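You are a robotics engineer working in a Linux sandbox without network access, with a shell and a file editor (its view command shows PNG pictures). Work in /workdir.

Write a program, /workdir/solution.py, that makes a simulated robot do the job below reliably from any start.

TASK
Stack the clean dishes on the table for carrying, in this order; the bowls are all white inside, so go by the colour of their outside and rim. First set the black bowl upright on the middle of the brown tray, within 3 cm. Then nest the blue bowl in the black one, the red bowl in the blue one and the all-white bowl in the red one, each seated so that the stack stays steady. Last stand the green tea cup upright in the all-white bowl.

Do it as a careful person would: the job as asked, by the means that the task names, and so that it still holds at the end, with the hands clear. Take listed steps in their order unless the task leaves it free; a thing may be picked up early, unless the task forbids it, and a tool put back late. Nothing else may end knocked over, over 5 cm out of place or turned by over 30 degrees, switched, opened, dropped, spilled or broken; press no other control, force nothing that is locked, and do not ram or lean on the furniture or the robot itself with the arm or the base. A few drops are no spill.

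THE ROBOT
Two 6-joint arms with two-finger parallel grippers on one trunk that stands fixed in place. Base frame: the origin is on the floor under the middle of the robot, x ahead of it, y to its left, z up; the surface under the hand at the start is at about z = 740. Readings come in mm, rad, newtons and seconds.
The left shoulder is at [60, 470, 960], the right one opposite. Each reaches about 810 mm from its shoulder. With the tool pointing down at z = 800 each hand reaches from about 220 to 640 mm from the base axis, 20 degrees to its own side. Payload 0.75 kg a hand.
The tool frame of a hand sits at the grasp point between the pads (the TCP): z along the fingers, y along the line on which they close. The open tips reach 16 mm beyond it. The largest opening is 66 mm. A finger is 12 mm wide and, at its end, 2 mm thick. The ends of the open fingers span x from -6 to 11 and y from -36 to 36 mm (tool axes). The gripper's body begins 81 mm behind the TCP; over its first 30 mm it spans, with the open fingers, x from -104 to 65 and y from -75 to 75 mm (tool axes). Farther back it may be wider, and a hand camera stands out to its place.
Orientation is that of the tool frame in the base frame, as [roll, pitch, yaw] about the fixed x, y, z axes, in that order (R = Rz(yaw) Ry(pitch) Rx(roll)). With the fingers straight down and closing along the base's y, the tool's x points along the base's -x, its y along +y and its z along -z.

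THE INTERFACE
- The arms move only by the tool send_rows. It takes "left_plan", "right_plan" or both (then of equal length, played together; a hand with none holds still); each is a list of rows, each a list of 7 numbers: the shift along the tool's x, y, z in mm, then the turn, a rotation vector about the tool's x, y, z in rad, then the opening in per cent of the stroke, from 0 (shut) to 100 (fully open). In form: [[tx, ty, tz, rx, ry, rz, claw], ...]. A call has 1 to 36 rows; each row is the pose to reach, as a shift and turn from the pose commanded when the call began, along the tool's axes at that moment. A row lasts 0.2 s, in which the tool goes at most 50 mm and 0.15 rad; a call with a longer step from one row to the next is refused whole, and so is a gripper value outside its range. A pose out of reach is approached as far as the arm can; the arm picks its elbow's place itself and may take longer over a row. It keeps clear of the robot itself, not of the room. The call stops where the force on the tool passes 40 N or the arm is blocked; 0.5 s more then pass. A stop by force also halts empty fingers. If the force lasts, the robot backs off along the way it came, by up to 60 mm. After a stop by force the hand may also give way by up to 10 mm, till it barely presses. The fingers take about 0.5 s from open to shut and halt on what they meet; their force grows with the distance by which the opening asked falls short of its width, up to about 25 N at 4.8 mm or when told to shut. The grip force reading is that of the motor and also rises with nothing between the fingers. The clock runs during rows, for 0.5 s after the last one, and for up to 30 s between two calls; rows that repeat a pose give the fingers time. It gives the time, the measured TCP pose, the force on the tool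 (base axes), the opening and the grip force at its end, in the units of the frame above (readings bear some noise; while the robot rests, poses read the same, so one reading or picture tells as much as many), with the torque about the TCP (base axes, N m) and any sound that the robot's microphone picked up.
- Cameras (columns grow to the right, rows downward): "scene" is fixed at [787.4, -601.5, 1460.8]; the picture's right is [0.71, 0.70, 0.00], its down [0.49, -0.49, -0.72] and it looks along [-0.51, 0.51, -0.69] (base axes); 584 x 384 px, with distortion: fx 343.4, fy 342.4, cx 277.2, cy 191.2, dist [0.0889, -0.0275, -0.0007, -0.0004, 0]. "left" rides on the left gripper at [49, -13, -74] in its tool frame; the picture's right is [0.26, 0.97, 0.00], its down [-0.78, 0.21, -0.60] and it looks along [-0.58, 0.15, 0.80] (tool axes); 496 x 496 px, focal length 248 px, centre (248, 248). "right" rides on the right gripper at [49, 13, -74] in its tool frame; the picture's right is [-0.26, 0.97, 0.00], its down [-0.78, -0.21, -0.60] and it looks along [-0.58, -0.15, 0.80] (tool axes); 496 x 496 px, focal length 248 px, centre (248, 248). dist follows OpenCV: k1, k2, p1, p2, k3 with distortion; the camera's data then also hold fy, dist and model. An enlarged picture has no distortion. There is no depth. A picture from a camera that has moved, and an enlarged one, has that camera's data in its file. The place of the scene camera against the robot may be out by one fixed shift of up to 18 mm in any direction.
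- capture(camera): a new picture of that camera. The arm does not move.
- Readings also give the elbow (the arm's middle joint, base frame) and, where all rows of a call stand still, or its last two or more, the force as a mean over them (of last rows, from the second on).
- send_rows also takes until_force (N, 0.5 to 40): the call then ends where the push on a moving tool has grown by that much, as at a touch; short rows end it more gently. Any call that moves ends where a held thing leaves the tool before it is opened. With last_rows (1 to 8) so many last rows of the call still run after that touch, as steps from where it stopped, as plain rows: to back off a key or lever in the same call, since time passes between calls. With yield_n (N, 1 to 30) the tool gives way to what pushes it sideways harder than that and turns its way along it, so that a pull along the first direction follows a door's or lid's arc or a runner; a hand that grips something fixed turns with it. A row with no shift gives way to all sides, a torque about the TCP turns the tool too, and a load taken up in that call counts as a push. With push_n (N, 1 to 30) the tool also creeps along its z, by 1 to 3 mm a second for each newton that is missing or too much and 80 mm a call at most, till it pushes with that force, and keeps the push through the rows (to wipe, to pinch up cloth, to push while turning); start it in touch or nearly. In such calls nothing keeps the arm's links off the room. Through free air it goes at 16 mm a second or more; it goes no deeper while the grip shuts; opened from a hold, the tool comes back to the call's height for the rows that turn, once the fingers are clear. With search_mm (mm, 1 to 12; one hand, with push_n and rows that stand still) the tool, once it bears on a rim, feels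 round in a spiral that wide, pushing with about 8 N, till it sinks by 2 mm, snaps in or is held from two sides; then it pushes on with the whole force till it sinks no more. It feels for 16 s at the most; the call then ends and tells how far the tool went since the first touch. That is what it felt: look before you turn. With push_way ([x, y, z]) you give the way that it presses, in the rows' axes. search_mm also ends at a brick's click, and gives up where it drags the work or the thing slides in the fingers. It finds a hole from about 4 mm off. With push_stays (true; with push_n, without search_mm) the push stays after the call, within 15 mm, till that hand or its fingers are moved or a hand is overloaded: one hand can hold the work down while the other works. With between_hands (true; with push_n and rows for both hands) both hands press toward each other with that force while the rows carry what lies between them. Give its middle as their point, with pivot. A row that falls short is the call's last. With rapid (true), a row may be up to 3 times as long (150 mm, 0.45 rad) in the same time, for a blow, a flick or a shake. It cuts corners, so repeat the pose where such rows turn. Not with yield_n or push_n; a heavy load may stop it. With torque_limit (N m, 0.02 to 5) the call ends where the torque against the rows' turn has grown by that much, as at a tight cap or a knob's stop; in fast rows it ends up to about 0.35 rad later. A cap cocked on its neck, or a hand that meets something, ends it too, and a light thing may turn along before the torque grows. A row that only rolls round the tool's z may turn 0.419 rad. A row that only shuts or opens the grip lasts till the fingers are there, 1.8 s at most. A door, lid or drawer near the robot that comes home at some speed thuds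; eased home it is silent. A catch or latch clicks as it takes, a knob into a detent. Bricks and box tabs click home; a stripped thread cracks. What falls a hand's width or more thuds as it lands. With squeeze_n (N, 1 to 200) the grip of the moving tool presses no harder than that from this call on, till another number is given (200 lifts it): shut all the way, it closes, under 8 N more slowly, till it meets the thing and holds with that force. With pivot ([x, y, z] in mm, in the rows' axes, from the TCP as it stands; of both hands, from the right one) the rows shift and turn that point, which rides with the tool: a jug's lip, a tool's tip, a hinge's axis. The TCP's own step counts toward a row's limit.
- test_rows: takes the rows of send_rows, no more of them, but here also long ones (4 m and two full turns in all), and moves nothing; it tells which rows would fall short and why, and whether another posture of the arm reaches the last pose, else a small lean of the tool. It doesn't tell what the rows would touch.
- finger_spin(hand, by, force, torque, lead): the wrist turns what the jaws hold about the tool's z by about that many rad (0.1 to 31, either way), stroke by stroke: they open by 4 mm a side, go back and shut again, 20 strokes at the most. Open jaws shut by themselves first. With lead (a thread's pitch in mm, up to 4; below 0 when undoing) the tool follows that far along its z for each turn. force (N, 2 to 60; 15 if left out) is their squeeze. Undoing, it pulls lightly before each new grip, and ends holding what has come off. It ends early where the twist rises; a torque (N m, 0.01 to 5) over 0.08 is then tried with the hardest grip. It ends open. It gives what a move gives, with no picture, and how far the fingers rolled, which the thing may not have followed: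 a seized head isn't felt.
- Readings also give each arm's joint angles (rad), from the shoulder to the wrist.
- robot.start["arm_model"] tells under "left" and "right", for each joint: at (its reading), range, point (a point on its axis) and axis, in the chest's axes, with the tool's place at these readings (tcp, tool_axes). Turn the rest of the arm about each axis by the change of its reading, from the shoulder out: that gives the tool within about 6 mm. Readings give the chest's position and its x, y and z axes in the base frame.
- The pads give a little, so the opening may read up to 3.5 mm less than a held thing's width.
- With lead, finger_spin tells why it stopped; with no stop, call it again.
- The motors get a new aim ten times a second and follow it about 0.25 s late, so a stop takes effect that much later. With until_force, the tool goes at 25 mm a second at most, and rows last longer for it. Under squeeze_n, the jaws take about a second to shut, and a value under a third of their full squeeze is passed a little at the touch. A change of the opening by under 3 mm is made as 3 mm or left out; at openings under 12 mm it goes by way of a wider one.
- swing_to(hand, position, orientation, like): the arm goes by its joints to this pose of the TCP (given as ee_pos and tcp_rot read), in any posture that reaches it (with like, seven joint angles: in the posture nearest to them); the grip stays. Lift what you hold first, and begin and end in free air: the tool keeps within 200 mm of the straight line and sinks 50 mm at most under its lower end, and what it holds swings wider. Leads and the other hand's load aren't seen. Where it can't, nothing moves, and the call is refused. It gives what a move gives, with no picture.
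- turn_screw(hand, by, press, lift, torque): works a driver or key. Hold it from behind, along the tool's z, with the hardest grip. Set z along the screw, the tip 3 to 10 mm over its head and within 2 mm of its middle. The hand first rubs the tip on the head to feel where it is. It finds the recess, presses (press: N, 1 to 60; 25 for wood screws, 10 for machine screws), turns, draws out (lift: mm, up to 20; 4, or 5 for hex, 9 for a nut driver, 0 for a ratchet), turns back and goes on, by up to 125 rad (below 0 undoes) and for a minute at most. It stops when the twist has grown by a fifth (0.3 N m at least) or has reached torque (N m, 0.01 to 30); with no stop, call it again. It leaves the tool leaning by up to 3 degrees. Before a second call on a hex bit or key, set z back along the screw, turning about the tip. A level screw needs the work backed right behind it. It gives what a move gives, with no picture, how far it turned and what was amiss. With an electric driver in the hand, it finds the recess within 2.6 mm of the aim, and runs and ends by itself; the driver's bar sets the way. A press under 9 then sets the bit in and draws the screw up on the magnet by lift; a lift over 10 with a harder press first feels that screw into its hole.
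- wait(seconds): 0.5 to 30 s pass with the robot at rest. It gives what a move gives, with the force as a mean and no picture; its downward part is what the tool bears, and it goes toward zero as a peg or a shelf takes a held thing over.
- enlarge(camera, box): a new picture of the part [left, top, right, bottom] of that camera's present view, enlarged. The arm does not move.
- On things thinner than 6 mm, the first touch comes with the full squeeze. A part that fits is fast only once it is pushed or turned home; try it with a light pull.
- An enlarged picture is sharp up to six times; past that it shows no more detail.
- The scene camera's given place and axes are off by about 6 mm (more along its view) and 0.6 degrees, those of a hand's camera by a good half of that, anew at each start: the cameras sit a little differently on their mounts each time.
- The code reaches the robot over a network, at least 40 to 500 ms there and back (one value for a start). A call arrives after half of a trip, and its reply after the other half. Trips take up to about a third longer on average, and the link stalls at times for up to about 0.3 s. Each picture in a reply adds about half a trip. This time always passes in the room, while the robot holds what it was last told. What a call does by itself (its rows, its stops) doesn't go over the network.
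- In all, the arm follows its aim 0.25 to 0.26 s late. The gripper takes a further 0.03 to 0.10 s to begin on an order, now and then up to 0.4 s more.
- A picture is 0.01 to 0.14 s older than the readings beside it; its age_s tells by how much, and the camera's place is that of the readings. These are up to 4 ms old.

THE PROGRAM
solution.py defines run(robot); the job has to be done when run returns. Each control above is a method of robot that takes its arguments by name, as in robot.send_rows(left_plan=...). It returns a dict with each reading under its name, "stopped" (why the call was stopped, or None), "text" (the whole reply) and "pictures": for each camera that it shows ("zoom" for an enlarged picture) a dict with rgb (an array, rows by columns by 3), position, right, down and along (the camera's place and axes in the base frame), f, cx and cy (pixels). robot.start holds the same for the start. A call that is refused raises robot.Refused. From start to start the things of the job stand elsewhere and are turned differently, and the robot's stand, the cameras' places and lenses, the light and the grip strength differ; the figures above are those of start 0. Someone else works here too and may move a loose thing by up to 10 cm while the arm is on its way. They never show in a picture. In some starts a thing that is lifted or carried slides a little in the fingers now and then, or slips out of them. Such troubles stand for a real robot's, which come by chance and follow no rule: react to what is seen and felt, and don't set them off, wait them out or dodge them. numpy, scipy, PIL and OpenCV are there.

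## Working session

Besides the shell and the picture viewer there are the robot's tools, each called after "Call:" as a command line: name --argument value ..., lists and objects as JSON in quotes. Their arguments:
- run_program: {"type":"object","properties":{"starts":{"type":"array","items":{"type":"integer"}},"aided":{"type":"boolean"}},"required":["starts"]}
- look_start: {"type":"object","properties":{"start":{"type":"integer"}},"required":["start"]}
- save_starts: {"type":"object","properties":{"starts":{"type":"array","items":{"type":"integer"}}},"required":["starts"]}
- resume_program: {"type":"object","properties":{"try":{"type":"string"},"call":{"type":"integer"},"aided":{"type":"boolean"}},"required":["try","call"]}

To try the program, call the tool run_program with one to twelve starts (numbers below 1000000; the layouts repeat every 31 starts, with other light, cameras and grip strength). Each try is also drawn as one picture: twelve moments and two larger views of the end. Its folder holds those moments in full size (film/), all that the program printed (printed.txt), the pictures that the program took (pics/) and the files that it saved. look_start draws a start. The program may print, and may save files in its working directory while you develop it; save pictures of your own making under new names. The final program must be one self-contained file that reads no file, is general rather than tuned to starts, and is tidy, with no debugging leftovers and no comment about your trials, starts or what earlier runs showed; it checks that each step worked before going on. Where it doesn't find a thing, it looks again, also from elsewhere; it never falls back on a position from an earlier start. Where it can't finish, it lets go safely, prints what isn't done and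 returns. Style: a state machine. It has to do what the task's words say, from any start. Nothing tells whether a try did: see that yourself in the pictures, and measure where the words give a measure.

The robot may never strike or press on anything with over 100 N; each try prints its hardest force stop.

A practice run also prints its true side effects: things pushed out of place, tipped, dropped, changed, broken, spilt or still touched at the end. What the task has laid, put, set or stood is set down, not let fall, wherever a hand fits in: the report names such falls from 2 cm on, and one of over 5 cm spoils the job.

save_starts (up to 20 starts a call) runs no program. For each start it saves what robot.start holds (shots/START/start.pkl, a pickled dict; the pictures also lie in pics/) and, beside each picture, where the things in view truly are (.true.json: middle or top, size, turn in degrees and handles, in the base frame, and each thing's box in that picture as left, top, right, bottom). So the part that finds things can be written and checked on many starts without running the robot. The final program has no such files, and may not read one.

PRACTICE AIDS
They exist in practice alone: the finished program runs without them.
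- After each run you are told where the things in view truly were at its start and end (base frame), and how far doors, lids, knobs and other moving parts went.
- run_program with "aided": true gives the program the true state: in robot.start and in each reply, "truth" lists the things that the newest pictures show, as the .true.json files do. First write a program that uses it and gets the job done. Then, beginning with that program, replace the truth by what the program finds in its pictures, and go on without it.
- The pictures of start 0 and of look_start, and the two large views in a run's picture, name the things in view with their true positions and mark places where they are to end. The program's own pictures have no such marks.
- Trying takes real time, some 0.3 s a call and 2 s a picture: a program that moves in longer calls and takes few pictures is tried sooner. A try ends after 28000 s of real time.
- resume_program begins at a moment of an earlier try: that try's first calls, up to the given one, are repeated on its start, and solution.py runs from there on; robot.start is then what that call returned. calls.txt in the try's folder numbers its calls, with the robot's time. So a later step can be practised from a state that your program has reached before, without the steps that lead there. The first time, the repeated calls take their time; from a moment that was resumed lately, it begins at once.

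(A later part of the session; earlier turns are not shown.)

View /workdir/dev/m.png

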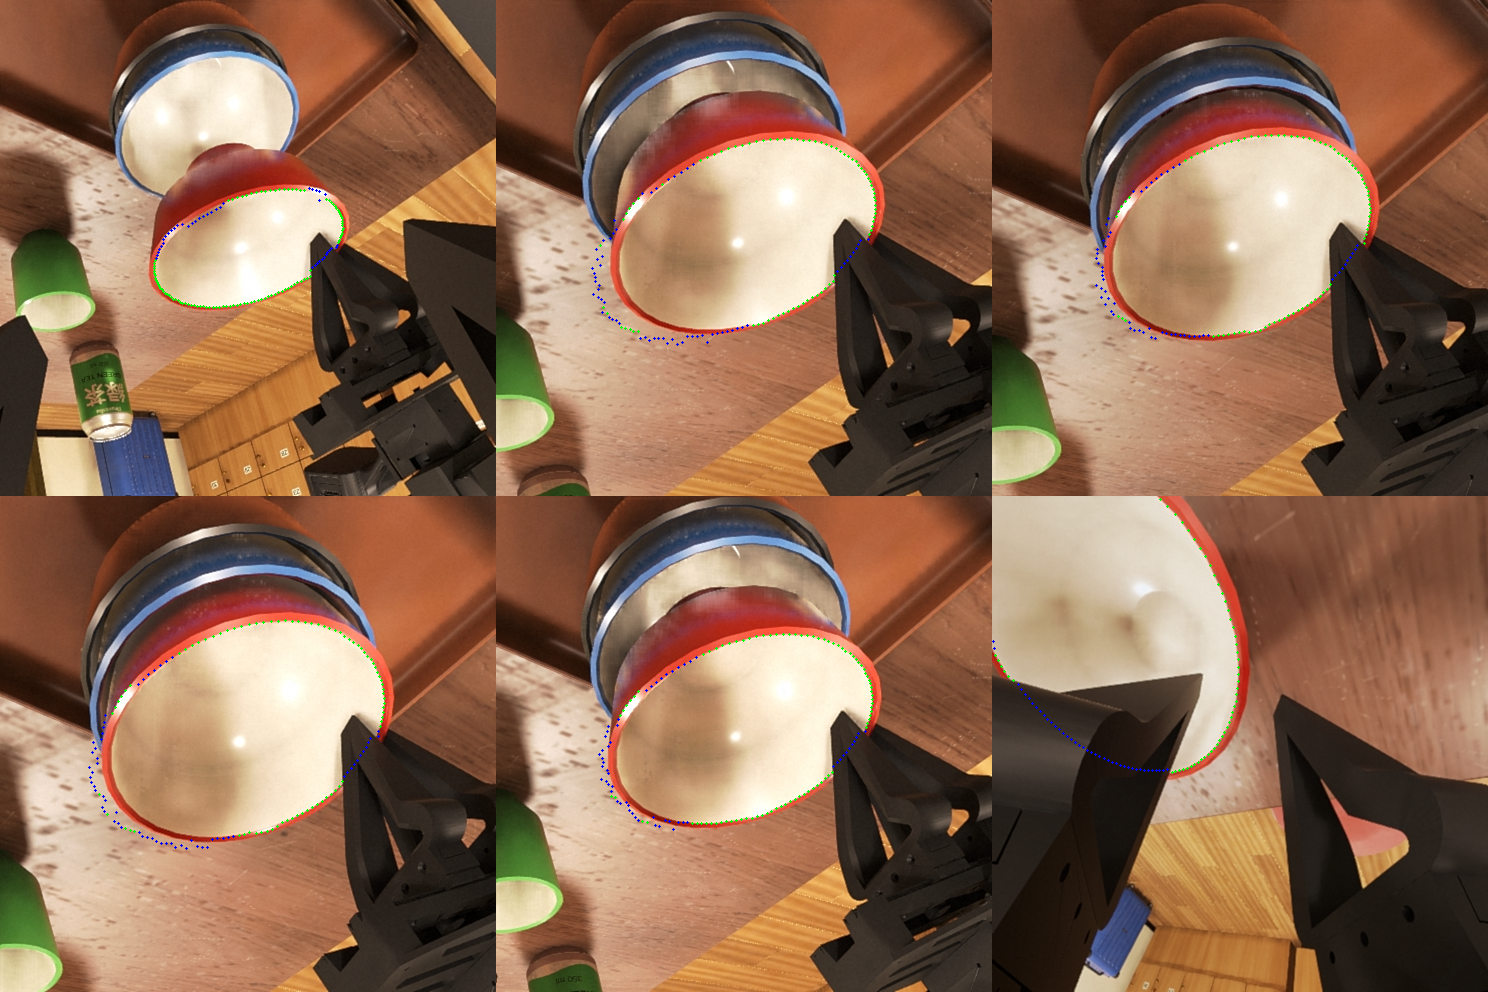

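```bash
cd /workdir && wc -l src/*.py && cat src/a_head.py src/b_vision.py
```

```text
  174 src/a_head.py
  294 src/b_vision.py
  192 src/c_look.py
  241 src/d_arm.py
  218 src/e_grip.py
  457 src/f_job.py
 1576 total
"""Stack four bowls on the middle of a tray and stand a tea cup in the top one.

Each dish is pinched by its rim.  The hand's own camera guides the grip, and the other
hand's camera watches the dish and the stack while it is lowered.  Lengths are in mm.
"""
from dataclasses import dataclass, replace
from itertools import chain, combinations, product

import cv2
import numpy as np
from scipy.ndimage import gaussian_filter, map_coordinates, maximum_filter
from scipy.optimize import least_squares
from scipy.spatial.transform import Rotation

UP = np.array([0.0, 0.0, 1.0])
TABLE_Z = 740.0
TABLE_MIDDLE = np.array([480.0, 0.0, TABLE_Z])
TABLE_REACH = 560.0
TRAY_HALF = np.array([148.0, 98.0])
TRAY_HEIGHT = 20.0
TRAY_FLOOR = 4.5
LEVEL = 0.14                   # the most tilt that a camera may show of an upright dish (rad)
CAN_HEIGHT, CAN_RADIUS = 122.0, 33.0


@dataclass(frozen=True)
class Dish:
    """A round dish: its measures and how it is held."""
    name: str
    colour: str
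    height: float = 60.5
    outer: float = 57.9        # radii of the rim
    inner: float = 54.1
    foot: float = 25.0         # radius on which it stands
    steepest: float = 1.15     # tilt at which it can still come to rest (rad)
    lean: float = 0.28         # of the wall below the rim, from upright (rad)
    bite: float = 12.0         # how far the fingertips go below the rim
    leeway: float = 1.2        # by how much they may miss that
    opening: float = 32.0      # of the fingers on their way there
    seat: float = 17.0         # how far the rim stands above that of the bowl which it is set in

    @property
    def is_cup(self):
        return self.colour == "green"

    @property
    def edge(self):
        """Radius of the rim's edge that shows best."""
        return self.outer if self.colour == "white" else self.inner


BLACK = Dish("black bowl", "black")
BLUE = Dish("blue bowl", "blue")
RED = Dish("red bowl", "red")
WHITE = Dish("all-white bowl", "white")
CUP = Dish("green tea cup", "green", height=74.5, outer=34.8, inner=31.0, foot=28.0, steepest=1.8,
           lean=0.05, bite=17.0, leeway=2.5, opening=42.0, seat=24.5)
ORDER = (BLACK, BLUE, RED, WHITE, CUP)


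# ---------------------------------------------------------------- geometry

def unit(v):
    return v / np.maximum(np.linalg.norm(v, axis=-1, keepdims=True), 1e-9)


def length(v):
    return float(np.linalg.norm(v))


def apart(a, b):
    """The distance between two points, seen from above."""
    return length((a - b)[:2])


def at_height(point, z):
    return np.r_[point[:2], z]


def turn(vector):
    return cv2.Rodrigues(np.array(vector, float))[0]


def turn_vector(matrix):
    return Rotation.from_matrix(matrix).as_rotvec()


def angle_between(a, b):
    return float(np.arctan2(length(np.cross(a, b)), np.dot(a, b)))


def turn_onto(a, b):
    """The shortest rotation that takes direction a to direction b."""
    return turn(unit(np.cross(a, b)) * angle_between(a, b))


def heading(azimuth):
    return np.array([np.cos(azimuth), np.sin(azimuth), 0.0])


def azimuth_of(v):
    return float(np.arctan2(v[1], v[0]))


def wrapped(angle):
    return (angle + np.pi) % (2 * np.pi) - np.pi


def spokes(normal, count):
    """Unit vectors evenly round the normal."""
    a = np.linspace(0, 2 * np.pi, count, endpoint=False)
    return np.c_[np.cos(a), np.sin(a), 0 * a] @ turn_onto(UP, normal).T


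@dataclass
class Pose:
    pos: np.ndarray
    rot: np.ndarray

    def __matmul__(self, other):
        return Pose(self.pos + self.rot @ other.pos, self.rot @ other.rot)

    def inverse(self):
        return Pose(-self.rot.T @ self.pos, self.rot.T)

    def shifted(self, by):
        return Pose(self.pos + by, self.rot)

    def turned(self, rot, pivot):
        return Pose(pivot + rot @ (self.pos - pivot), rot @ self.rot)


@dataclass
class Rim:
    """A dish's rim: its middle, its axis and the share of it that was seen."""
    centre: np.ndarray
    normal: np.ndarray
    seen: float = 0.0

    @property
    def tilt(self):
        return angle_between(self.normal, UP)

    def through(self, pose):
        return Rim(pose.pos + pose.rot @ self.centre, pose.rot @ self.normal, self.seen)

    def shifted(self, by):
        return Rim(self.centre + by, self.normal, self.seen)

    def onto(self, other):
        """The motion that lays this rim on the other."""
        rot = turn_onto(self.normal, other.normal)
        return Pose(other.centre - rot @ self.centre, rot)

    def offset_from(self, other):
        """How far this rim is above the other, its shift aside, and its tilt against it."""
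        above = (self.centre - other.centre) @ other.normal
        return above, self.centre - other.centre - above * other.normal, angle_between(self.normal, other.normal)


@dataclass
class Tray:
    """The middle of the tray's rim and the heading of its long side."""
    centre: np.ndarray
    yaw: float


@dataclass
class Obstacle:
    """An upright cylinder: the middle of its top and its radius."""
    top: np.ndarray
    radius: float


# ---------------------------------------------------------------- seeing

def camera_pose(picture):
    u, _, vt = np.linalg.svd([picture["right"], picture["down"], picture["along"]])
    return Pose(np.asarray(picture["position"], float), (u @ vt).T)


class View:
    """A picture with its camera."""

    def __init__(self, picture, shift=0.0):
        gain = np.clip(210 / (np.percentile(picture["rgb"].max(2), 99.5) + 1), 1, 6)
        self.rgb = (gain * picture["rgb"]).astype(np.float32)
        camera = camera_pose(picture)
        self.pos, self.axes = camera.pos + shift, camera.rot.T
        self.focal = np.array([picture["f"], picture.get("fy", picture["f"])])
        self.middle = np.array([picture["cx"], picture["cy"]]) - 0.5
        self.dist = picture.get("dist", np.zeros(5))
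        self.size = np.array(self.rgb.shape[1::-1])
        red, green, blue = np.moveaxis(self.rgb, 2, 0)
        self.white = float(np.percentile(self.rgb.min(2), 99.3))
        cast = np.median(self.rgb[self.rgb.min(2) >= self.white], axis=0) / self.white
        bluish = np.maximum(blue / cast[2] - red / cast[0] - 0.06 * self.white, 0)
        self.pale = gaussian_filter(np.maximum(self.rgb.min(2) - 1.5 * bluish, 0), 0.6)
        self.green = gaussian_filter(green - np.maximum(red, blue), 0.8)
        self.grey = np.clip((self.pale / np.maximum(gaussian_filter(self.rgb.max(2), 0.6), 1) - 0.58) / 0.12, 0, 1)

    def project(self, points):
        d = (points - self.pos) @ self.axes.T
        x, y = np.moveaxis(d[..., :2] / np.maximum(d[..., 2:], 1.0), -1, 0)
        k1, k2, p1, p2, k3 = self.dist
        r2 = np.minimum(x * x + y * y, 2.0)
        s = 1 + r2 * (k1 + r2 * (k2 + r2 * k3))
        bent = np.stack([x * s + 2 * p1 * x * y + p2 * (r2 + 2 * x * x),
                         y * s + 2 * p2 * x * y + p1 * (r2 + 2 * y * y)], -1)
        return bent * self.focal + self.middle

    def scale(self, point):
        """Pixels to a millimetre at that point."""
        return self.focal[0] / max((point - self.pos) @ self.axes[2], 30.0)

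    def onto(self, point, z):
        """Where the line of sight through a point meets that height."""
        return self.pos + (point - self.pos) * (z - self.pos[2]) / (point[2] - self.pos[2])

    def shows(self, pixels, margin=0.0):
        return np.all((pixels >= margin) & (pixels <= self.size - 1 - margin), axis=-1)

    def sample(self, image, pixels):
        where = [pixels[..., 1], pixels[..., 0]]
        if image.ndim == 2:
            return map_coordinates(image, where, order=1, mode="nearest")
        return np.stack([self.sample(image[..., c], pixels) for c in range(image.shape[2])], -1)

    def plane(self, centre, normal, reach, step):
        """A square grid of points on a plane, and where the picture shows them."""
        ticks = np.arange(-round(reach / step), round(reach / step) + 1) * step
        axes = turn_onto(UP, normal)
        points = centre + ticks[:, None, None] * axes[:, 0] + ticks[None, :, None] * axes[:, 1]
        return points, self.project(points)

    def normals(self, points, tangents, outward):
        """Where a curve shows, and its normals there toward the outward side."""
        pixels = self.project(points)
        along = unit(self.project(points + tangents) - pixels)
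        across = np.c_[along[:, 1], -along[:, 0]]
        side = np.sum(across * (self.project(points + outward) - pixels), axis=1, keepdims=True)
        return pixels, np.where(side < 0, -across, across)

    def falls(self, image, pixels, normals, window, wanted=None):
        """The steepest fall of the image along each normal: its place and its depth."""
        offsets = np.linspace(-window, window, 2 * int(np.ceil(window * 3)) + 1)
        line = pixels[:, None] + normals[:, None] * offsets[:, None]
        step = normals[:, None] * 1.1
        fall = self.sample(image, line - step) - self.sample(image, line + step)
        fall *= self.shows(line, 2)
        merit = fall * (1 - 0.25 * (offsets / window) ** 2)
        if wanted is not None:
            merit *= wanted(line)
        best = np.argmax(merit, axis=1)
        rows = np.arange(len(pixels))
        inner = (best > 0) & (best < len(offsets) - 1)
        return line[rows, best], fall[rows, best] * inner


def peaks(score, apart, least, most):
    """Indices of the highest local maxima."""
    found = np.argwhere((score == maximum_filter(score, int(apart))) & (score > least))
    return [tuple(i) for i in sorted(found, key=lambda i: -score[tuple(i)])[:most]]


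def ring_mean(image, inner, outer, weight=lambda azimuth: 1.0):
    """The mean of the image over a ring round each pixel."""
    n = int(np.ceil(outer))
    x, y = np.mgrid[-n:n + 1, -n:n + 1]
    ring = np.clip(np.minimum(np.hypot(x, y) - inner, outer - np.hypot(x, y)) + 0.5, 0, 1)
    kernel = ring * weight(np.arctan2(y, x)) / ring.sum()
    return cv2.filter2D(image.astype(np.float32), -1, kernel.astype(np.float32), borderType=cv2.BORDER_CONSTANT)


def edge_directions(flat, shown, faint):
    """Cosine and sine of twice the direction of the image's slope; they fade where the slope is faint."""
    gx, gy = np.gradient(np.atleast_3d(flat), axis=(0, 1))
    xx, yy, xy = (np.sum(a * b, -1) for a, b in ((gx, gx), (gy, gy), (gx, gy)))
    weight = cv2.erode(shown.astype(np.uint8), np.ones((3, 3))) / (xx + yy + faint)
    return (xx - yy) * weight, 2 * xy * weight


def rim_guesses(view, dish, near, reach, most=6):
    """Rough places, the likeliest first, where a rim like this dish's may lie within reach of near."""
    step = dish.edge / 20
    points, pixels = view.plane(near.centre, near.normal, reach + 1.6 * dish.edge, step)
    shown = view.shows(pixels)
    sizes = np.array([0.82, 0.88, 0.94, 1.0, 1.06, 1.13, 1.2])
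    if dish.is_cup:
        green = np.clip((view.sample(view.green, pixels) + 8) / 25, 0, 1) * shown
        scores = [ring_mean(green, r, 1.14 * r) - ring_mean(green, 0.5 * r, 0.92 * r) for r in 20 * sizes]
    else:
        pale = view.sample(view.pale, pixels) / view.white
        white = np.clip((pale - 0.5) / 0.25, 0, 1) * shown
        cos2, sin2 = edge_directions(pale, shown, 0.002)
        scores = []
        for r in 20 * sizes:
            inside, outside = ring_mean(white, 0.75 * r, 0.97 * r), ring_mean(white, 1.03 * r, 1.22 * r)
            roundness = (ring_mean(cos2, r - 1, r + 1, lambda azimuth: np.cos(2 * azimuth))
                         + ring_mean(sin2, r - 1, r + 1, lambda azimuth: np.sin(2 * azimuth)))
            scores.append(0.4 * (inside - outside) + 0.6 * inside * roundness)
    scores = np.array(scores) * (np.linalg.norm(points - near.centre, axis=-1) <= reach)
    size = sizes[scores.argmax(0)]
    return [Rim(view.pos + (points[i] - view.pos) / size[i], near.normal)
            for i in peaks(scores.max(0), 9, 0.15, most)]


def outer_wall(dish, rim, out):
    """Which way the dish's outside faces below the rim, along these spokes."""
    return out * np.cos(dish.lean) - rim.normal * np.sin(dish.lean)


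def rim_edges(view, dish, rim, window, count=144):
    """Edge points near the rim's outline, their normals and whether each can be the rim's."""
    out = spokes(rim.normal, count)
    points = rim.centre + dish.edge * out
    pixels, normals = view.normals(points, np.cross(rim.normal, out), out)
    if dish.is_cup:
        edges, fall = view.falls(-view.green, pixels, normals, window)
        return edges, normals, (fall > 9) & (view.sample(view.green, edges + 1.5 * normals) > 2)

    wall = outer_wall(dish, rim, out)
    white = view.white * np.clip(1 - wall[:, 2:], 0.65, 1)        # an inside that faces down lies in shade

    def white_inside(places):
        inside = places - 2.8 * normals[:, None]
        return np.clip((view.sample(view.pale, inside) / white - 0.4) / 0.3, 0, 1) * view.sample(view.grey, inside)

    edges, fall = view.falls(view.pale, pixels, normals, window, white_inside)
    good = (fall > 0.07 * view.white) & (white_inside(edges[:, None])[:, 0] > 0.3)
    if dish.colour == "white":
        # Where the white outer wall shows below the rim, its lower outline is the stronger edge.
        facing = np.sum(wall * unit(view.pos - points), axis=1)
        good &= (facing < 0.02) | (facing * 22 * view.scale(rim.centre) > 2 * window + 2)
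    return edges, normals, good


def fit_rim(view, dish, guess, slack=0.2, first=9.0):
    """Fit the rim's circle to the picture; slack is how far its axis may be from the guess's (rad)."""
    rim = guess
    across = spokes(guess.normal, 4)[:2]
    x = np.r_[guess.centre, 0.0, 0.0]
    scale = view.scale(guess.centre) * dish.edge / BLACK.edge
    count = 144
    start = spokes(guess.normal, count)

    def unpack(x):
        return Rim(x[:3], unit(guess.normal + x[3:] @ across))

    for window in np.maximum(np.array([first, first, first / 2, 2.5, 1.5, 1.2]) * scale, 2.0):
        edges, normals, good = rim_edges(view, dish, rim, window, count)
        if good.sum() < count / 8:
            return None
        start = spokes(rim.normal, count)[good]
        was = rim.normal

        def misfit(x):
            now = unpack(x)
            pixels = view.project(now.centre + dish.edge * start @ turn_onto(was, now.normal).T)
            return np.sum((pixels - edges[good]) * normals[good], axis=1)

        soft = max(0.15 * window, 0.35)
        x = least_squares(lambda x: np.r_[misfit(x), soft * x[3:] / slack, soft * (x[:3] - guess.centre) / 60],
                          x, loss="cauchy", f_scale=soft, x_scale=[1, 1, 1, 0.02, 0.02], max_nfev=12).x
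        rim = unpack(x)
    rim.seen = float(np.sum(np.abs(misfit(x)) < max(0.45 * scale, 0.6))) / count
    return rim


def rim_colours(view, dish, rim):
    """Colours on a bowl's rim and just beyond it, where its outside is hidden, against its white inside."""
    out = spokes(rim.normal, 72)
    hidden_wall = np.sum(outer_wall(dish, rim, out) * (view.pos - rim.centre - dish.edge * out), axis=1) < 0
    out = out[hidden_wall & view.shows(view.project(rim.centre + 64 * out), 1)]
    inside, band, beyond = (view.sample(view.rgb, view.project(rim.centre + (dish.edge + r) * out))
                            for r in (-4.0, 1.8, 6.5))
    clear = inside.min(1) > 0.5 * view.white
    if clear.sum() < 6:
        return None
    white = np.median(inside[clear], axis=0)
    return band[clear] / white, beyond[clear] / white


def tray_guesses(view, centre, reach, most=3):
    """Places where four straight edges form the tray's rectangle, the likeliest first."""
    step = 3.0
    points, pixels = view.plane(centre, UP, reach + 190, step)
    blur = max(0.4 * step * view.scale(centre), 0.5)
    flat = view.sample(gaussian_filter(np.log(view.rgb + 25), (blur, blur, 0)), pixels)
    cos2, sin2 = (gaussian_filter(v, 1.2) for v in edge_directions(flat, view.shows(pixels), 0.006))
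    size = flat.shape[0]
    middle = (size - 1) / 2
    long, short = (int(round(v / step)) for v in TRAY_HALF)
    yaws = np.radians(np.arange(0, 180, 3))
    scores = []
    for yaw in yaws:
        warp = cv2.getRotationMatrix2D((middle, middle), -np.degrees(yaw), 1)
        aligned = cv2.warpAffine(cos2 * np.cos(2 * yaw) + sin2 * np.sin(2 * yaw), warp, (size, size))
        ends = np.sqrt(np.maximum(cv2.blur(aligned, (2 * short - 5, 1)), 0) + 0.02)
        sides = np.sqrt(np.maximum(cv2.blur(-aligned, (1, 2 * long - 5)), 0) + 0.02)
        score = (np.roll(ends, long, 0) + np.roll(ends, -long, 0) + np.roll(sides, short, 1) + np.roll(sides, -short, 1)) / 4
        scores.append(cv2.warpAffine(score, warp, (size, size), flags=cv2.INTER_LINEAR | cv2.WARP_INVERSE_MAP))
    scores = np.array(scores)
    brown = (flat[..., 0] > flat[..., 1] + 0.03) & (flat[..., 0] > np.log(110))
    allowed = (np.linalg.norm(points - centre, axis=-1) <= reach) & (ring_mean(brown, -1, short - 3) > 0.3)
    best = scores.max(0) * allowed
    return [Tray(points[i], yaws[scores[(slice(None), *i)].argmax()]) for i in peaks(best, 15, 0.4, most)]


def tray_side_scores(view, tray, side, offsets):
    """How well the rim fits at each offset of one side.

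    The rim's top is lighter than the brown wall that shows below it, and the foot of an inner wall gleams.
    """
    out, along = heading(tray.yaw + side * np.pi / 2), heading(tray.yaw + (side + 1) * np.pi / 2)
    middle = tray.centre + TRAY_HALF[side % 2] * out
    stations = np.linspace(-1, 1, 25) * (TRAY_HALF[1 - side % 2] - 15)
    line = middle + stations[:, None, None] * along + offsets[None, :, None] * out
    toward = view.pos - middle
    slant = toward @ out / toward[2]
    width = max(4.0, 1.5 / view.scale(middle))

    def shade(offset):
        return np.log(view.sample(view.rgb, view.project(line + offset * out)) + 20)

    wall = shade(width if slant > -0.15 else -width)
    merit = np.clip((shade(0) - wall).mean(-1) / 0.25, -0.5, 1)
    if slant <= -0.15:
        foot = 11.5 * slant - 6.5
        gleam = shade(foot) - (shade(foot - width) + shade(foot + width)) / 2
        merit = 0.75 * merit + 0.4 * np.clip(gleam.mean(-1) / 0.2, -0.5, 1)
    brown = np.clip((wall[..., 0] - wall[..., 2] - 0.3) / 0.35, 0, 1)
    return gaussian_filter(np.mean(merit * brown * view.shows(view.project(line), 2), axis=0), 0.8)


def fit_tray(view, guess, slack):
    """Move the guess onto the tray's rim, whose size may seem off by slack; gives the tray and its score."""
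    offsets = np.arange(-24.0, 24.1)
    stretch = 0.2 * ((offsets[:, None] + offsets) / slack) ** 2
    best, best_score = guess, 0.0
    for yaw in guess.yaw + np.radians(np.arange(-4.5, 4.6, 0.75)):
        sides = [tray_side_scores(view, Tray(guess.centre, yaw), side, offsets) for side in range(4)]
        sides = [np.sqrt(np.maximum(s, 0) + 0.02) for s in sides]
        centre, score = guess.centre, 0.0
        for side in (0, 1):
            pair = sides[side][:, None] + sides[side + 2] - stretch
            i, j = np.unravel_index(pair.argmax(), pair.shape)
            centre = centre + heading(yaw + side * np.pi / 2) * (offsets[i] - offsets[j]) / 2
            score += pair[i, j] / 4
        if score > best_score:
            best, best_score = Tray(centre, yaw), score
    return best, best_score


def green_cans(view, cup):
    """Tall green things on the table, other than the cup at that rim."""
    green = (view.green > 6).astype(np.uint8)
    if cup is not None:
        for depth in np.linspace(0, CUP.height, 5):
            centre = cup.centre - depth * cup.normal
            cv2.circle(green, np.round(view.project(centre)).astype(int).tolist(), int(48 * view.scale(centre)), 0, -1)
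    green = gaussian_filter(green.astype(np.float32), 10 * view.scale(TABLE_MIDDLE))
    points, _ = view.plane(TABLE_MIDDLE, UP, TABLE_REACH, 8.0)
    pixels = view.project(points + np.linspace(-5, CAN_HEIGHT - 20, 8)[:, None, None, None] * UP)
    score = np.mean(view.sample(green, pixels) * view.shows(pixels), axis=0)
    return [Obstacle(points[i] + CAN_HEIGHT * UP, CAN_RADIUS + 12) for i in peaks(score, 15, 0.25, 1)]
```

```bash
cd /workdir && cat src/c_look.py src/d_arm.py
```

```text
def bowl_colour(view, dish, rim):
    """The colour of the bowl whose rim was fitted as this dish's; None where it can't be told."""
    colours = rim_colours(view, dish, rim)
    if colours is None:
        return None
    band, beyond = colours
    red, green, blue = np.median(band, axis=0)
    if np.percentile(np.abs(band - beyond).max(1), 40) < 0.09:
        return "white"
    if blue > 0.62 and blue > 1.08 * red:
        return "blue"
    if red > 0.72 and green < 0.68 * red and blue > 0.65 * green:
        return "red"
    if red < 0.68 and green < 1.15 * red:
        return "black"
    return None


def rims_near(view, dish, near, reach, slack, least, height):
    """Rims of this dish's size within reach of near, and within height of its plane."""
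    for guess in [near] + rim_guesses(view, dish, near, reach, 4):
        rim = fit_rim(view, dish, guess, slack)
        if rim is not None and rim.seen >= least:
            above, aside, tilt = rim.offset_from(near)
            if abs(above) < height and length(aside) < 1.3 * reach and tilt < 2.5 * slack + 0.05:
                yield rim


def most_seen(rims):
    best = None
    for rim in rims:
        if best is None or rim.seen > best.seen:
            best = rim
        if best.seen > 0.7:
            break
    return best


def has_colour(view, dish, rim):
    return dish.is_cup or bowl_colour(view, dish, rim) == dish.colour


def can_rest(dish, rim):
    """Whether the dish can lie so, on the table or on what stands there."""
    lowest = rim.centre[2] - dish.height * np.cos(rim.tilt) - dish.foot * np.sin(rim.tilt)
    return rim.tilt < dish.steepest and -25 < lowest - TABLE_Z < 120


def find_rim(view, dish, near, reach, height, slack=0.2, least=0.55):
    """The rim of the dish of this colour within reach of near; else None."""
    rims = rims_near(view, dish, near, reach, slack, least, height)
    return most_seen(rim for rim in rims if has_colour(view, dish, rim))


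def lying_rims(view, dish, point, reach):
    """The ways in which the dish may lie near a point, at any tilt: one picture of a circle often allows two."""
    normals = [turn(tilt * heading(azimuth)) @ UP for tilt in np.arange(0, dish.steepest, 0.39)
               for azimuth in np.linspace(0, 2 * np.pi, 1 + int(14 * np.sin(tilt)), endpoint=False)]
    guesses = (guess for normal in normals if normal @ unit(view.pos - point) > 0.3
               for guess in rim_guesses(view, dish, Rim(point, normal), reach, 3))
    fits = (fit_rim(view, dish, guess, 0.5) for guess in guesses)
    best = most_seen(rim for rim in fits if rim is not None and rim.seen > 0.55 and has_colour(view, dish, rim))
    if best is None:
        return []
    sight = unit(view.pos - best.centre)
    twins = [fit_rim(view, dish, Rim(best.centre, normal), 0.5)
             for normal in (best.normal, 2 * (best.normal @ sight) * sight - best.normal)]
    return [rim for rim in twins if rim is not None and rim.seen > 0.45 and can_rest(dish, rim)]


def follow_rim(view, dish, near, reach, least):
    """The rim of a dish that is known to be close to near, and may be mostly hidden; else None."""
    return most_seen(rims_near(view, dish, near, reach, 0.2, least, reach))


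def still_there(view, dish, rim):
    """Whether part of this rim still shows at its place."""
    edges, _, good = rim_edges(view, dish, rim, 5 * view.scale(rim.centre))
    outline = view.project(rim.centre + dish.edge * spokes(rim.normal, len(edges)))
    return np.mean(good & (np.linalg.norm(edges - outline, axis=1) < 2.5 * view.scale(rim.centre))) > 0.2


# Outline of the open fingers' ends in the left hand's tool frame; the right hand is its mirror image.
FINGER_OUTLINES = np.array([
    [[-11.5, -36.2, -19.4], [-0.7, -33.4, 16.0], [9.7, -33.4, 16.0], [15.5, -44.7, -11.5]],
    [[-9.0, 33.0, -17.8], [-0.8, 32.2, 16.0], [9.3, 32.2, 16.0], [13.5, 42.6, -5.4]]])
HAND_CAMERA = np.array([48.7, -12.8, -73.6])


def camera_offset(view, tool, mirror):
    """How far a hand's camera sits from its stated place (tool axes), by the open fingers in its picture."""
    points, tangents, outward = [], [], []
    for outline in FINGER_OUTLINES * [1, mirror, 1]:
        for k, shares in enumerate((np.linspace(0, 0.95, 18), np.linspace(0.2, 0.75, 6), np.linspace(0.05, 1, 18))):
            along = unit(outline[k + 1] - outline[k])
            for share in shares:
                points.append(outline[k] + share * (outline[k + 1] - outline[k]))
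                tangents.append(along)
                outward.append(unit(points[-1] - outline.mean(0)))
    points = np.array(points) @ tool.rot.T + tool.pos
    _, normals = view.normals(points, np.array(tangents) @ tool.rot.T, np.array(outward) @ tool.rot.T)
    dark = -gaussian_filter(np.log(view.rgb.max(2) + 12), 0.7)

    def outline_at(offsets):
        return view.project(points - (offsets @ tool.rot.T)[..., None, :])

    ticks = np.arange(-9.0, 9.1, 1.0)
    grid = np.stack(np.meshgrid(ticks, ticks, ticks), -1).reshape(-1, 3)
    pixels = outline_at(grid)
    contrast = view.sample(dark, pixels - 3 * normals) - view.sample(dark, pixels + 3 * normals)
    offset = grid[np.clip(contrast, 0, 0.7).sum(1).argmax()]
    for window in (4.0, 2.5):
        edges, fall = view.falls(dark, outline_at(offset), normals, window)

        def misfit(offset):
            return np.sum((outline_at(offset) - edges) * normals, axis=1)[fall > 0.2]

        if np.mean(fall > 0.2) < 0.6:
            return None
        offset = least_squares(misfit, offset, loss="cauchy", f_scale=0.6).x
    return offset if np.sum(np.abs(misfit(offset)) < 1.0) > 0.65 * len(points) else None


class Eye:
    """A camera, and the searches that are made with it."""

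    def __init__(self, robot, name):
        self.robot, self.name = robot, name
        self.whole = None

    def view(self, picture):
        raise NotImplementedError

    def look(self):
        self.whole = self.view(self.robot.capture(camera=self.name)["pictures"][self.name])
        return self.whole

    def zoom(self, point, radius):
        """An enlarged view of a ball; the camera must not have moved since the last look."""
        size = self.whole.size
        half = np.clip(1.1 * radius * self.whole.scale(point), size[1] / 12, size[1] / 2) * size / size[1]
        middle = np.clip(self.whole.project(point), half, size - half)
        box = np.round(np.r_[middle - half, middle + half]).astype(int).tolist()
        return self.view(self.robot.enlarge(camera=self.name, box=box)["pictures"]["zoom"])

    def find_dishes(self, dishes):
        """The rims of those of the dishes that the last look shows upright on the table."""
        found = {}
        for model in (BLACK, CUP):
            level = at_height(TABLE_MIDDLE, TABLE_Z + model.height)
            for guess in rim_guesses(self.whole, model, Rim(level, UP), TABLE_REACH, 7):
                wanted = [dish for dish in dishes if dish.is_cup == model.is_cup and dish not in found]
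                if not wanted:
                    break
                near = Rim(self.whole.onto(guess.centre, level[2] + 15), UP)
                view = self.zoom(near.centre, 110)
                for dish in wanted:
                    rim = find_rim(view, dish, near, 70, 60)
                    if rim is not None and rim.tilt < LEVEL and can_rest(dish, rim):
                        found[dish] = rim
                        break
        return found

    def find_tray(self, near=TABLE_MIDDLE, reach=400.0):
        """The tray, if the last look shows it within reach of that point."""
        best, best_score = None, 0.7
        for guess in tray_guesses(self.whole, at_height(near, TABLE_Z + TRAY_HEIGHT), reach):
            tray, score = fit_tray(self.zoom(guess.centre, 190), guess, 6)
            if score > best_score:
                best, best_score = tray, score
            if best_score > 0.8:
                break
        return best


class SceneCamera(Eye):
    def __init__(self, robot):
        super().__init__(robot, "scene")
        self.shift = np.zeros(3)

    def view(self, picture):
        return View(picture, self.shift)

    def level(self, rims):
        """Correct the camera's height, once, by dishes that stand on the table; gives their rims anew."""
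        errors = [TABLE_Z + dish.height - rim.centre[2] for dish, rim in rims.items()]
        change = UP * np.median(errors) if len(errors) >= 3 and not self.shift.any() else 0 * UP
        self.shift = self.shift + change
        self.whole.pos = self.whole.pos + change
        return {dish: rim.shifted(change) for dish, rim in rims.items()}


# ---------------------------------------------------------------- moving

JOINTS = [0, 1, 3, 4, 5, 6]
FULL_OPENING = 66.0
WRIST_REACH = 600.0

# Balls (x, y, z, radius in the tool frame) that amply cover a hand with its camera, and a dish in it.
HAND_HULL = np.array([[0, 0, -5, 42], [0, 0, -55, 56], [49, 0, -74, 35], [-62, 0, -115, 52], [30, 0, -115, 52],
                      [0, 45, -110, 45], [0, -45, -110, 45], [0, 0, -165, 58]], float)
DISH_HULL = np.array([[0, 50, 35, 65], [0, -50, 35, 65]], float)
LINK_RADIUS = 52.0


class Stopped(Exception):
    """A move ended early."""


class Arm(Eye):
    """One arm with its camera: its kinematics, and moves that make up for the lag of its soft joints."""

    def __init__(self, robot, name, both):
        super().__init__(robot, name)
        self.both = both
        self.mirror = 1 if name == "left" else -1
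        model = robot.start["arm_model"][name]
        chest = Pose(np.array(robot.start["chest position"]), np.array(robot.start["chest axes"]).T)
        self.zero = np.array(model["at"])[JOINTS]
        self.limits = np.array(model["range"])[JOINTS]
        self.points = np.array(model["point"])[JOINTS] @ chest.rot.T + chest.pos
        self.axes = unit(np.array(model["axis"])[JOINTS] @ chest.rot.T)
        self.tool = chest @ Pose(np.array(model["tcp"]), Rotation.from_matrix(np.array(model["tool_axes"]).T).as_matrix())
        self.shoulder = self.points[1]
        self.hand_length = length(self.points[4] - self.tool.pos)
        # How far a joint's command is ahead of its reading while it rises, and while it falls.
        self.lag_rising = np.array([5, 11, 12, 4, -8, 9]) * 1e-3
        self.lag_falling = np.array([-3, -22, -5, -6, -20, -2]) * 1e-3
        self.opening = FULL_OPENING
        self.camera_offset = None
        self.read(robot.start)
        self.command = self.slack_command()
        picture = robot.start["pictures"][name]
        self.camera_axes = self.pose.rot.T @ camera_pose(picture).rot
        self.camera_offset = camera_offset(self.view(picture), self.pose, self.mirror)

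    def read(self, reply):
        self.joints = np.array(reply[self.name + "_joint angles"])[JOINTS]
        self.pose = Pose(np.array(reply[self.name + "_ee_pos"]),
                         Rotation.from_euler("xyz", reply[self.name + "_tcp_rot"]).as_matrix())
        self.gap = reply[self.name + "_finger_gap"]

    @property
    def holds(self):
        return self.opening == 0 and self.gap > 2.0

    @property
    def other(self):
        return self.both[1 - self.both.index(self)]

    def slack_command(self):
        """The command under which the arm stays where it is and presses on nothing."""
        return self.joints + (self.lag_rising + self.lag_falling) / 2

    def forward(self, joints):
        """The tool's pose, and each joint's place and axis."""
        link, places, axes = Pose(np.zeros(3), np.eye(3)), [], []
        for point, axis, angle in zip(self.points, self.axes, joints - self.zero):
            places.append(link.pos + link.rot @ point)
            axes.append(link.rot @ axis)
            rot = turn(axis * angle)
            link = link @ Pose(point - rot @ point, rot)
        return link @ self.tool, np.array(places), np.array(axes)

    def solve(self, pose, seed):
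        """The joint angles nearest to seed for a pose, and how far they miss it."""
        joints = np.array(seed, float)
        for _ in range(30):
            now, places, axes = self.forward(joints)
            error = np.r_[pose.pos - now.pos, 200 * turn_vector(pose.rot @ now.rot.T)]
            if length(error) < 0.03:
                break
            jacobian = np.vstack([np.cross(axes, now.pos - places).T, 200 * axes.T])
            step = np.linalg.solve(jacobian.T @ jacobian + 30 * np.eye(6), jacobian.T @ error)
            joints += step * min(1.0, 0.5 / np.abs(step).max())
            joints[2] = max(joints[2], 0.2)
        return joints, length(error)

    def wrist(self, pose):
        """The way from the shoulder to the wrist when the tool has this pose."""
        return pose.pos - self.hand_length * pose.rot[:, 2] - self.shoulder

    def drawn_in(self, pose):
        """The pose, brought as far toward the shoulder as the arm's length demands."""
        wrist = self.wrist(pose)
        excess = length(wrist[:2]) - np.sqrt(max((WRIST_REACH - 5) ** 2 - wrist[2] ** 2, 0))
        return pose.shifted(-max(excess, 0) * heading(azimuth_of(wrist)))

    def posture_near(self, pose):
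        """Joint angles, with the elbow up, that come as near to a pose as can be."""
        swing = wrapped(azimuth_of(self.wrist(pose)) - azimuth_of(self.points[4] - self.shoulder))
        seed = np.array([self.zero[0] + swing * np.sign(self.axes[0, 2]), 0.4, 1.2, 0.0, 1.4, 0.0])
        now, _, axes = self.forward(seed)
        seed[5] = np.arctan2(np.cross(now.rot[:, 0], pose.rot[:, 0]) @ axes[5], now.rot[:, 0] @ pose.rot[:, 0])
        joints = self.solve(pose, seed)[0]
        joints[5] = wrapped(joints[5])
        return joints

    def posture(self, pose):
        """Joint angles for a pose, with room to spare in every joint; else None."""
        if length(self.wrist(pose)) > WRIST_REACH:
            return None
        joints = self.posture_near(pose)
        reached = length(self.forward(joints)[0].pos - pose.pos) < 0.5
        roomy = np.all((joints > self.limits[:, 0] + 0.08) & (joints < self.limits[:, 1] - 0.08))
        return joints if reached and roomy and joints[4] > 0.3 and abs(joints[3]) < 1.5 else None

    def hull(self, joints, loaded):
        """Balls that cover the forearm and the hand in that posture."""
        pose, places, _ = self.forward(joints)
        hand = np.vstack([HAND_HULL, DISH_HULL]) if loaded else HAND_HULL
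        forearm = np.linspace(places[2], places[4], 7)
        return np.r_[np.c_[hand[:, :3] @ pose.rot.T + pose.pos, hand[:, 3]], np.c_[forearm, np.full(7, LINK_RADIUS)]]

    def room(self, way, others_joints=None, loaded=False):
        """The least room between this arm, in these postures, and the other arm."""
        other = self.other.hull(self.other.joints if others_joints is None else others_joints, self.other.holds)
        own = np.vstack([self.hull(joints, loaded or self.holds) for joints in way])
        return float(np.min(np.linalg.norm(own[:, None, :3] - other[:, :3], axis=-1) - own[:, 3:] - other[:, 3]))

    def send(self, commands, opening):
        """Send joint commands as rows."""
        poses = [self.forward(self.command)[0]]
        for joints in commands:
            poses += path_between(poses[-1], self.forward(joints)[0], 47.0, 0.14)
        self.opening = opening
        for first in range(0, len(poses) - 1, 36):
            start = poses[first].inverse()
            rows = [[*(start @ pose).pos, *turn_vector((start @ pose).rot), 100 * opening / FULL_OPENING]
                    for pose in poses[first + 1:first + 37]]
            reply = self.robot.send_rows(**{self.name + "_plan": np.round(rows, 5).tolist()})
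            for arm in self.both:
                arm.read(reply)
            if reply["stopped"]:
                self.command = self.slack_command()
                raise Stopped(reply["stopped"])
        self.command = np.array(commands[-1])

    def follow(self, way, opening=None, free=True):
        """Go through these joint angles, one a row, and come to rest; a move in free air shows the lags anew."""
        if self.room(way) < min(10.0, self.room([self.joints]) - 3):
            raise Stopped("the other arm is in the way")
        before, reached, command = self.joints, self.joints.copy(), self.command.copy()
        commands, last_way = [], np.zeros(6)
        for joints in way:
            moving = np.abs(joints - reached) > 0.0015
            moving |= (joints - reached) * last_way > 0
            last_way = np.where(moving, np.sign(joints - reached), last_way)
            command = np.where(moving, joints + np.where(last_way > 0, self.lag_rising, self.lag_falling), command)
            reached = np.where(moving, joints, reached)
            commands.append(command)
        self.send(commands + commands[-1:] * 2, self.opening if opening is None else opening)
        if not free:
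            return
        lag = self.command - self.joints
        driven = (self.joints - before) * last_way > 0.0025
        rose, fell = (driven & (last_way > 0)) | (lag > self.lag_rising), (driven & (last_way < 0)) | (lag < self.lag_falling)
        self.lag_rising = np.where(rose, lag, np.maximum(self.lag_rising, lag + 0.006 * fell))
        self.lag_falling = np.where(fell, lag, np.minimum(self.lag_falling, lag - 0.006 * rose))

    def glide(self, poses, opening=None, free=True):
        """Go through these poses, one a row."""
        here = self.forward(self.joints)[0]
        correction = self.pose.inverse() @ here
        way = [self.joints]
        for pose in poses:
            joints, miss = self.solve(pose @ correction, way[-1])
            if miss > 8:
                raise Stopped("out of reach")
            way.append(np.clip(joints, self.limits[:, 0] + 0.02, self.limits[:, 1] - 0.02))
        self.follow(way[1:], opening, free)

    def move(self, pose, opening=None, step=12.0, free=True):
        """Go straight to a pose."""
        self.glide(path_between(self.pose, pose, step, 0.05), opening, free)

    def swing(self, joints, opening):
        """Go by the joints to a posture, through free air, unless the arm is there."""
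        if np.abs(joints - self.joints).max() < 0.06 and opening == self.opening:
            return
        poses = [self.forward(between)[0] for between in np.linspace(self.joints, joints, 13)]
        rows = sum(max(length(b.pos - a.pos) / 32, length(turn_vector(b.rot @ a.rot.T)) / 0.1) for a, b in zip(poses, poses[1:]))
        self.follow([self.joints + s * (joints - self.joints) for s in eased(rows)], opening)

    def set_fingers(self, opening):
        self.send([self.command] * 5, opening)

    def relax(self):
        self.send([self.slack_command()] * 2, self.opening)

    def sink(self, most):
        """Go down in short steps, by most at the farthest; tells whether something stopped the hand."""
        start, heights = self.pose, []
        for depth in np.linspace(0, most, int(np.ceil(most / 4)) + 1)[1:]:
            self.move(start.shifted(-depth * UP), free=False)
            heights.append(self.pose.pos[2])
            if len(heights) > 2 and heights[-3] - heights[-1] < 3.2:
                return True
        return False

    def view(self, picture):
        """A picture of this hand's camera, from where the camera truly sits on the hand."""
        place = HAND_CAMERA * [1, self.mirror, 1] + (0 if self.camera_offset is None else self.camera_offset)
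        camera = self.pose @ Pose(place, self.camera_axes)
        right, down, along = camera.rot.T
        return View(dict(picture, position=camera.pos, right=right, down=down, along=along))

    def look(self):
        """A new picture; open fingers in it show where the camera sits, if that isn't known yet."""
        view = super().look()
        if self.camera_offset is None and self.gap > FULL_OPENING - 1:
            self.camera_offset = camera_offset(view, self.pose, self.mirror)
            if self.camera_offset is not None:
                view.pos = view.pos + self.pose.rot @ self.camera_offset
        return view


def eased(rows):
    """Shares of a way of so many rows at full speed, with a soft start and end."""
    count = int(np.ceil(rows)) + 3
    speed = np.minimum(np.minimum(np.arange(1, count + 1), np.arange(count, 0, -1)), 4)
    return np.cumsum(speed) / speed.sum()


def blend(a, b, share):
    return Pose(a.pos + share * (b.pos - a.pos), turn(share * turn_vector(b.rot @ a.rot.T)) @ a.rot)


def path_between(a, b, step, angle):
    count = max(1, int(np.ceil(max(length(b.pos - a.pos) / step, length(turn_vector(b.rot @ a.rot.T)) / angle))))
    return [blend(a, b, k / count) for k in range(1, count + 1)]
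```

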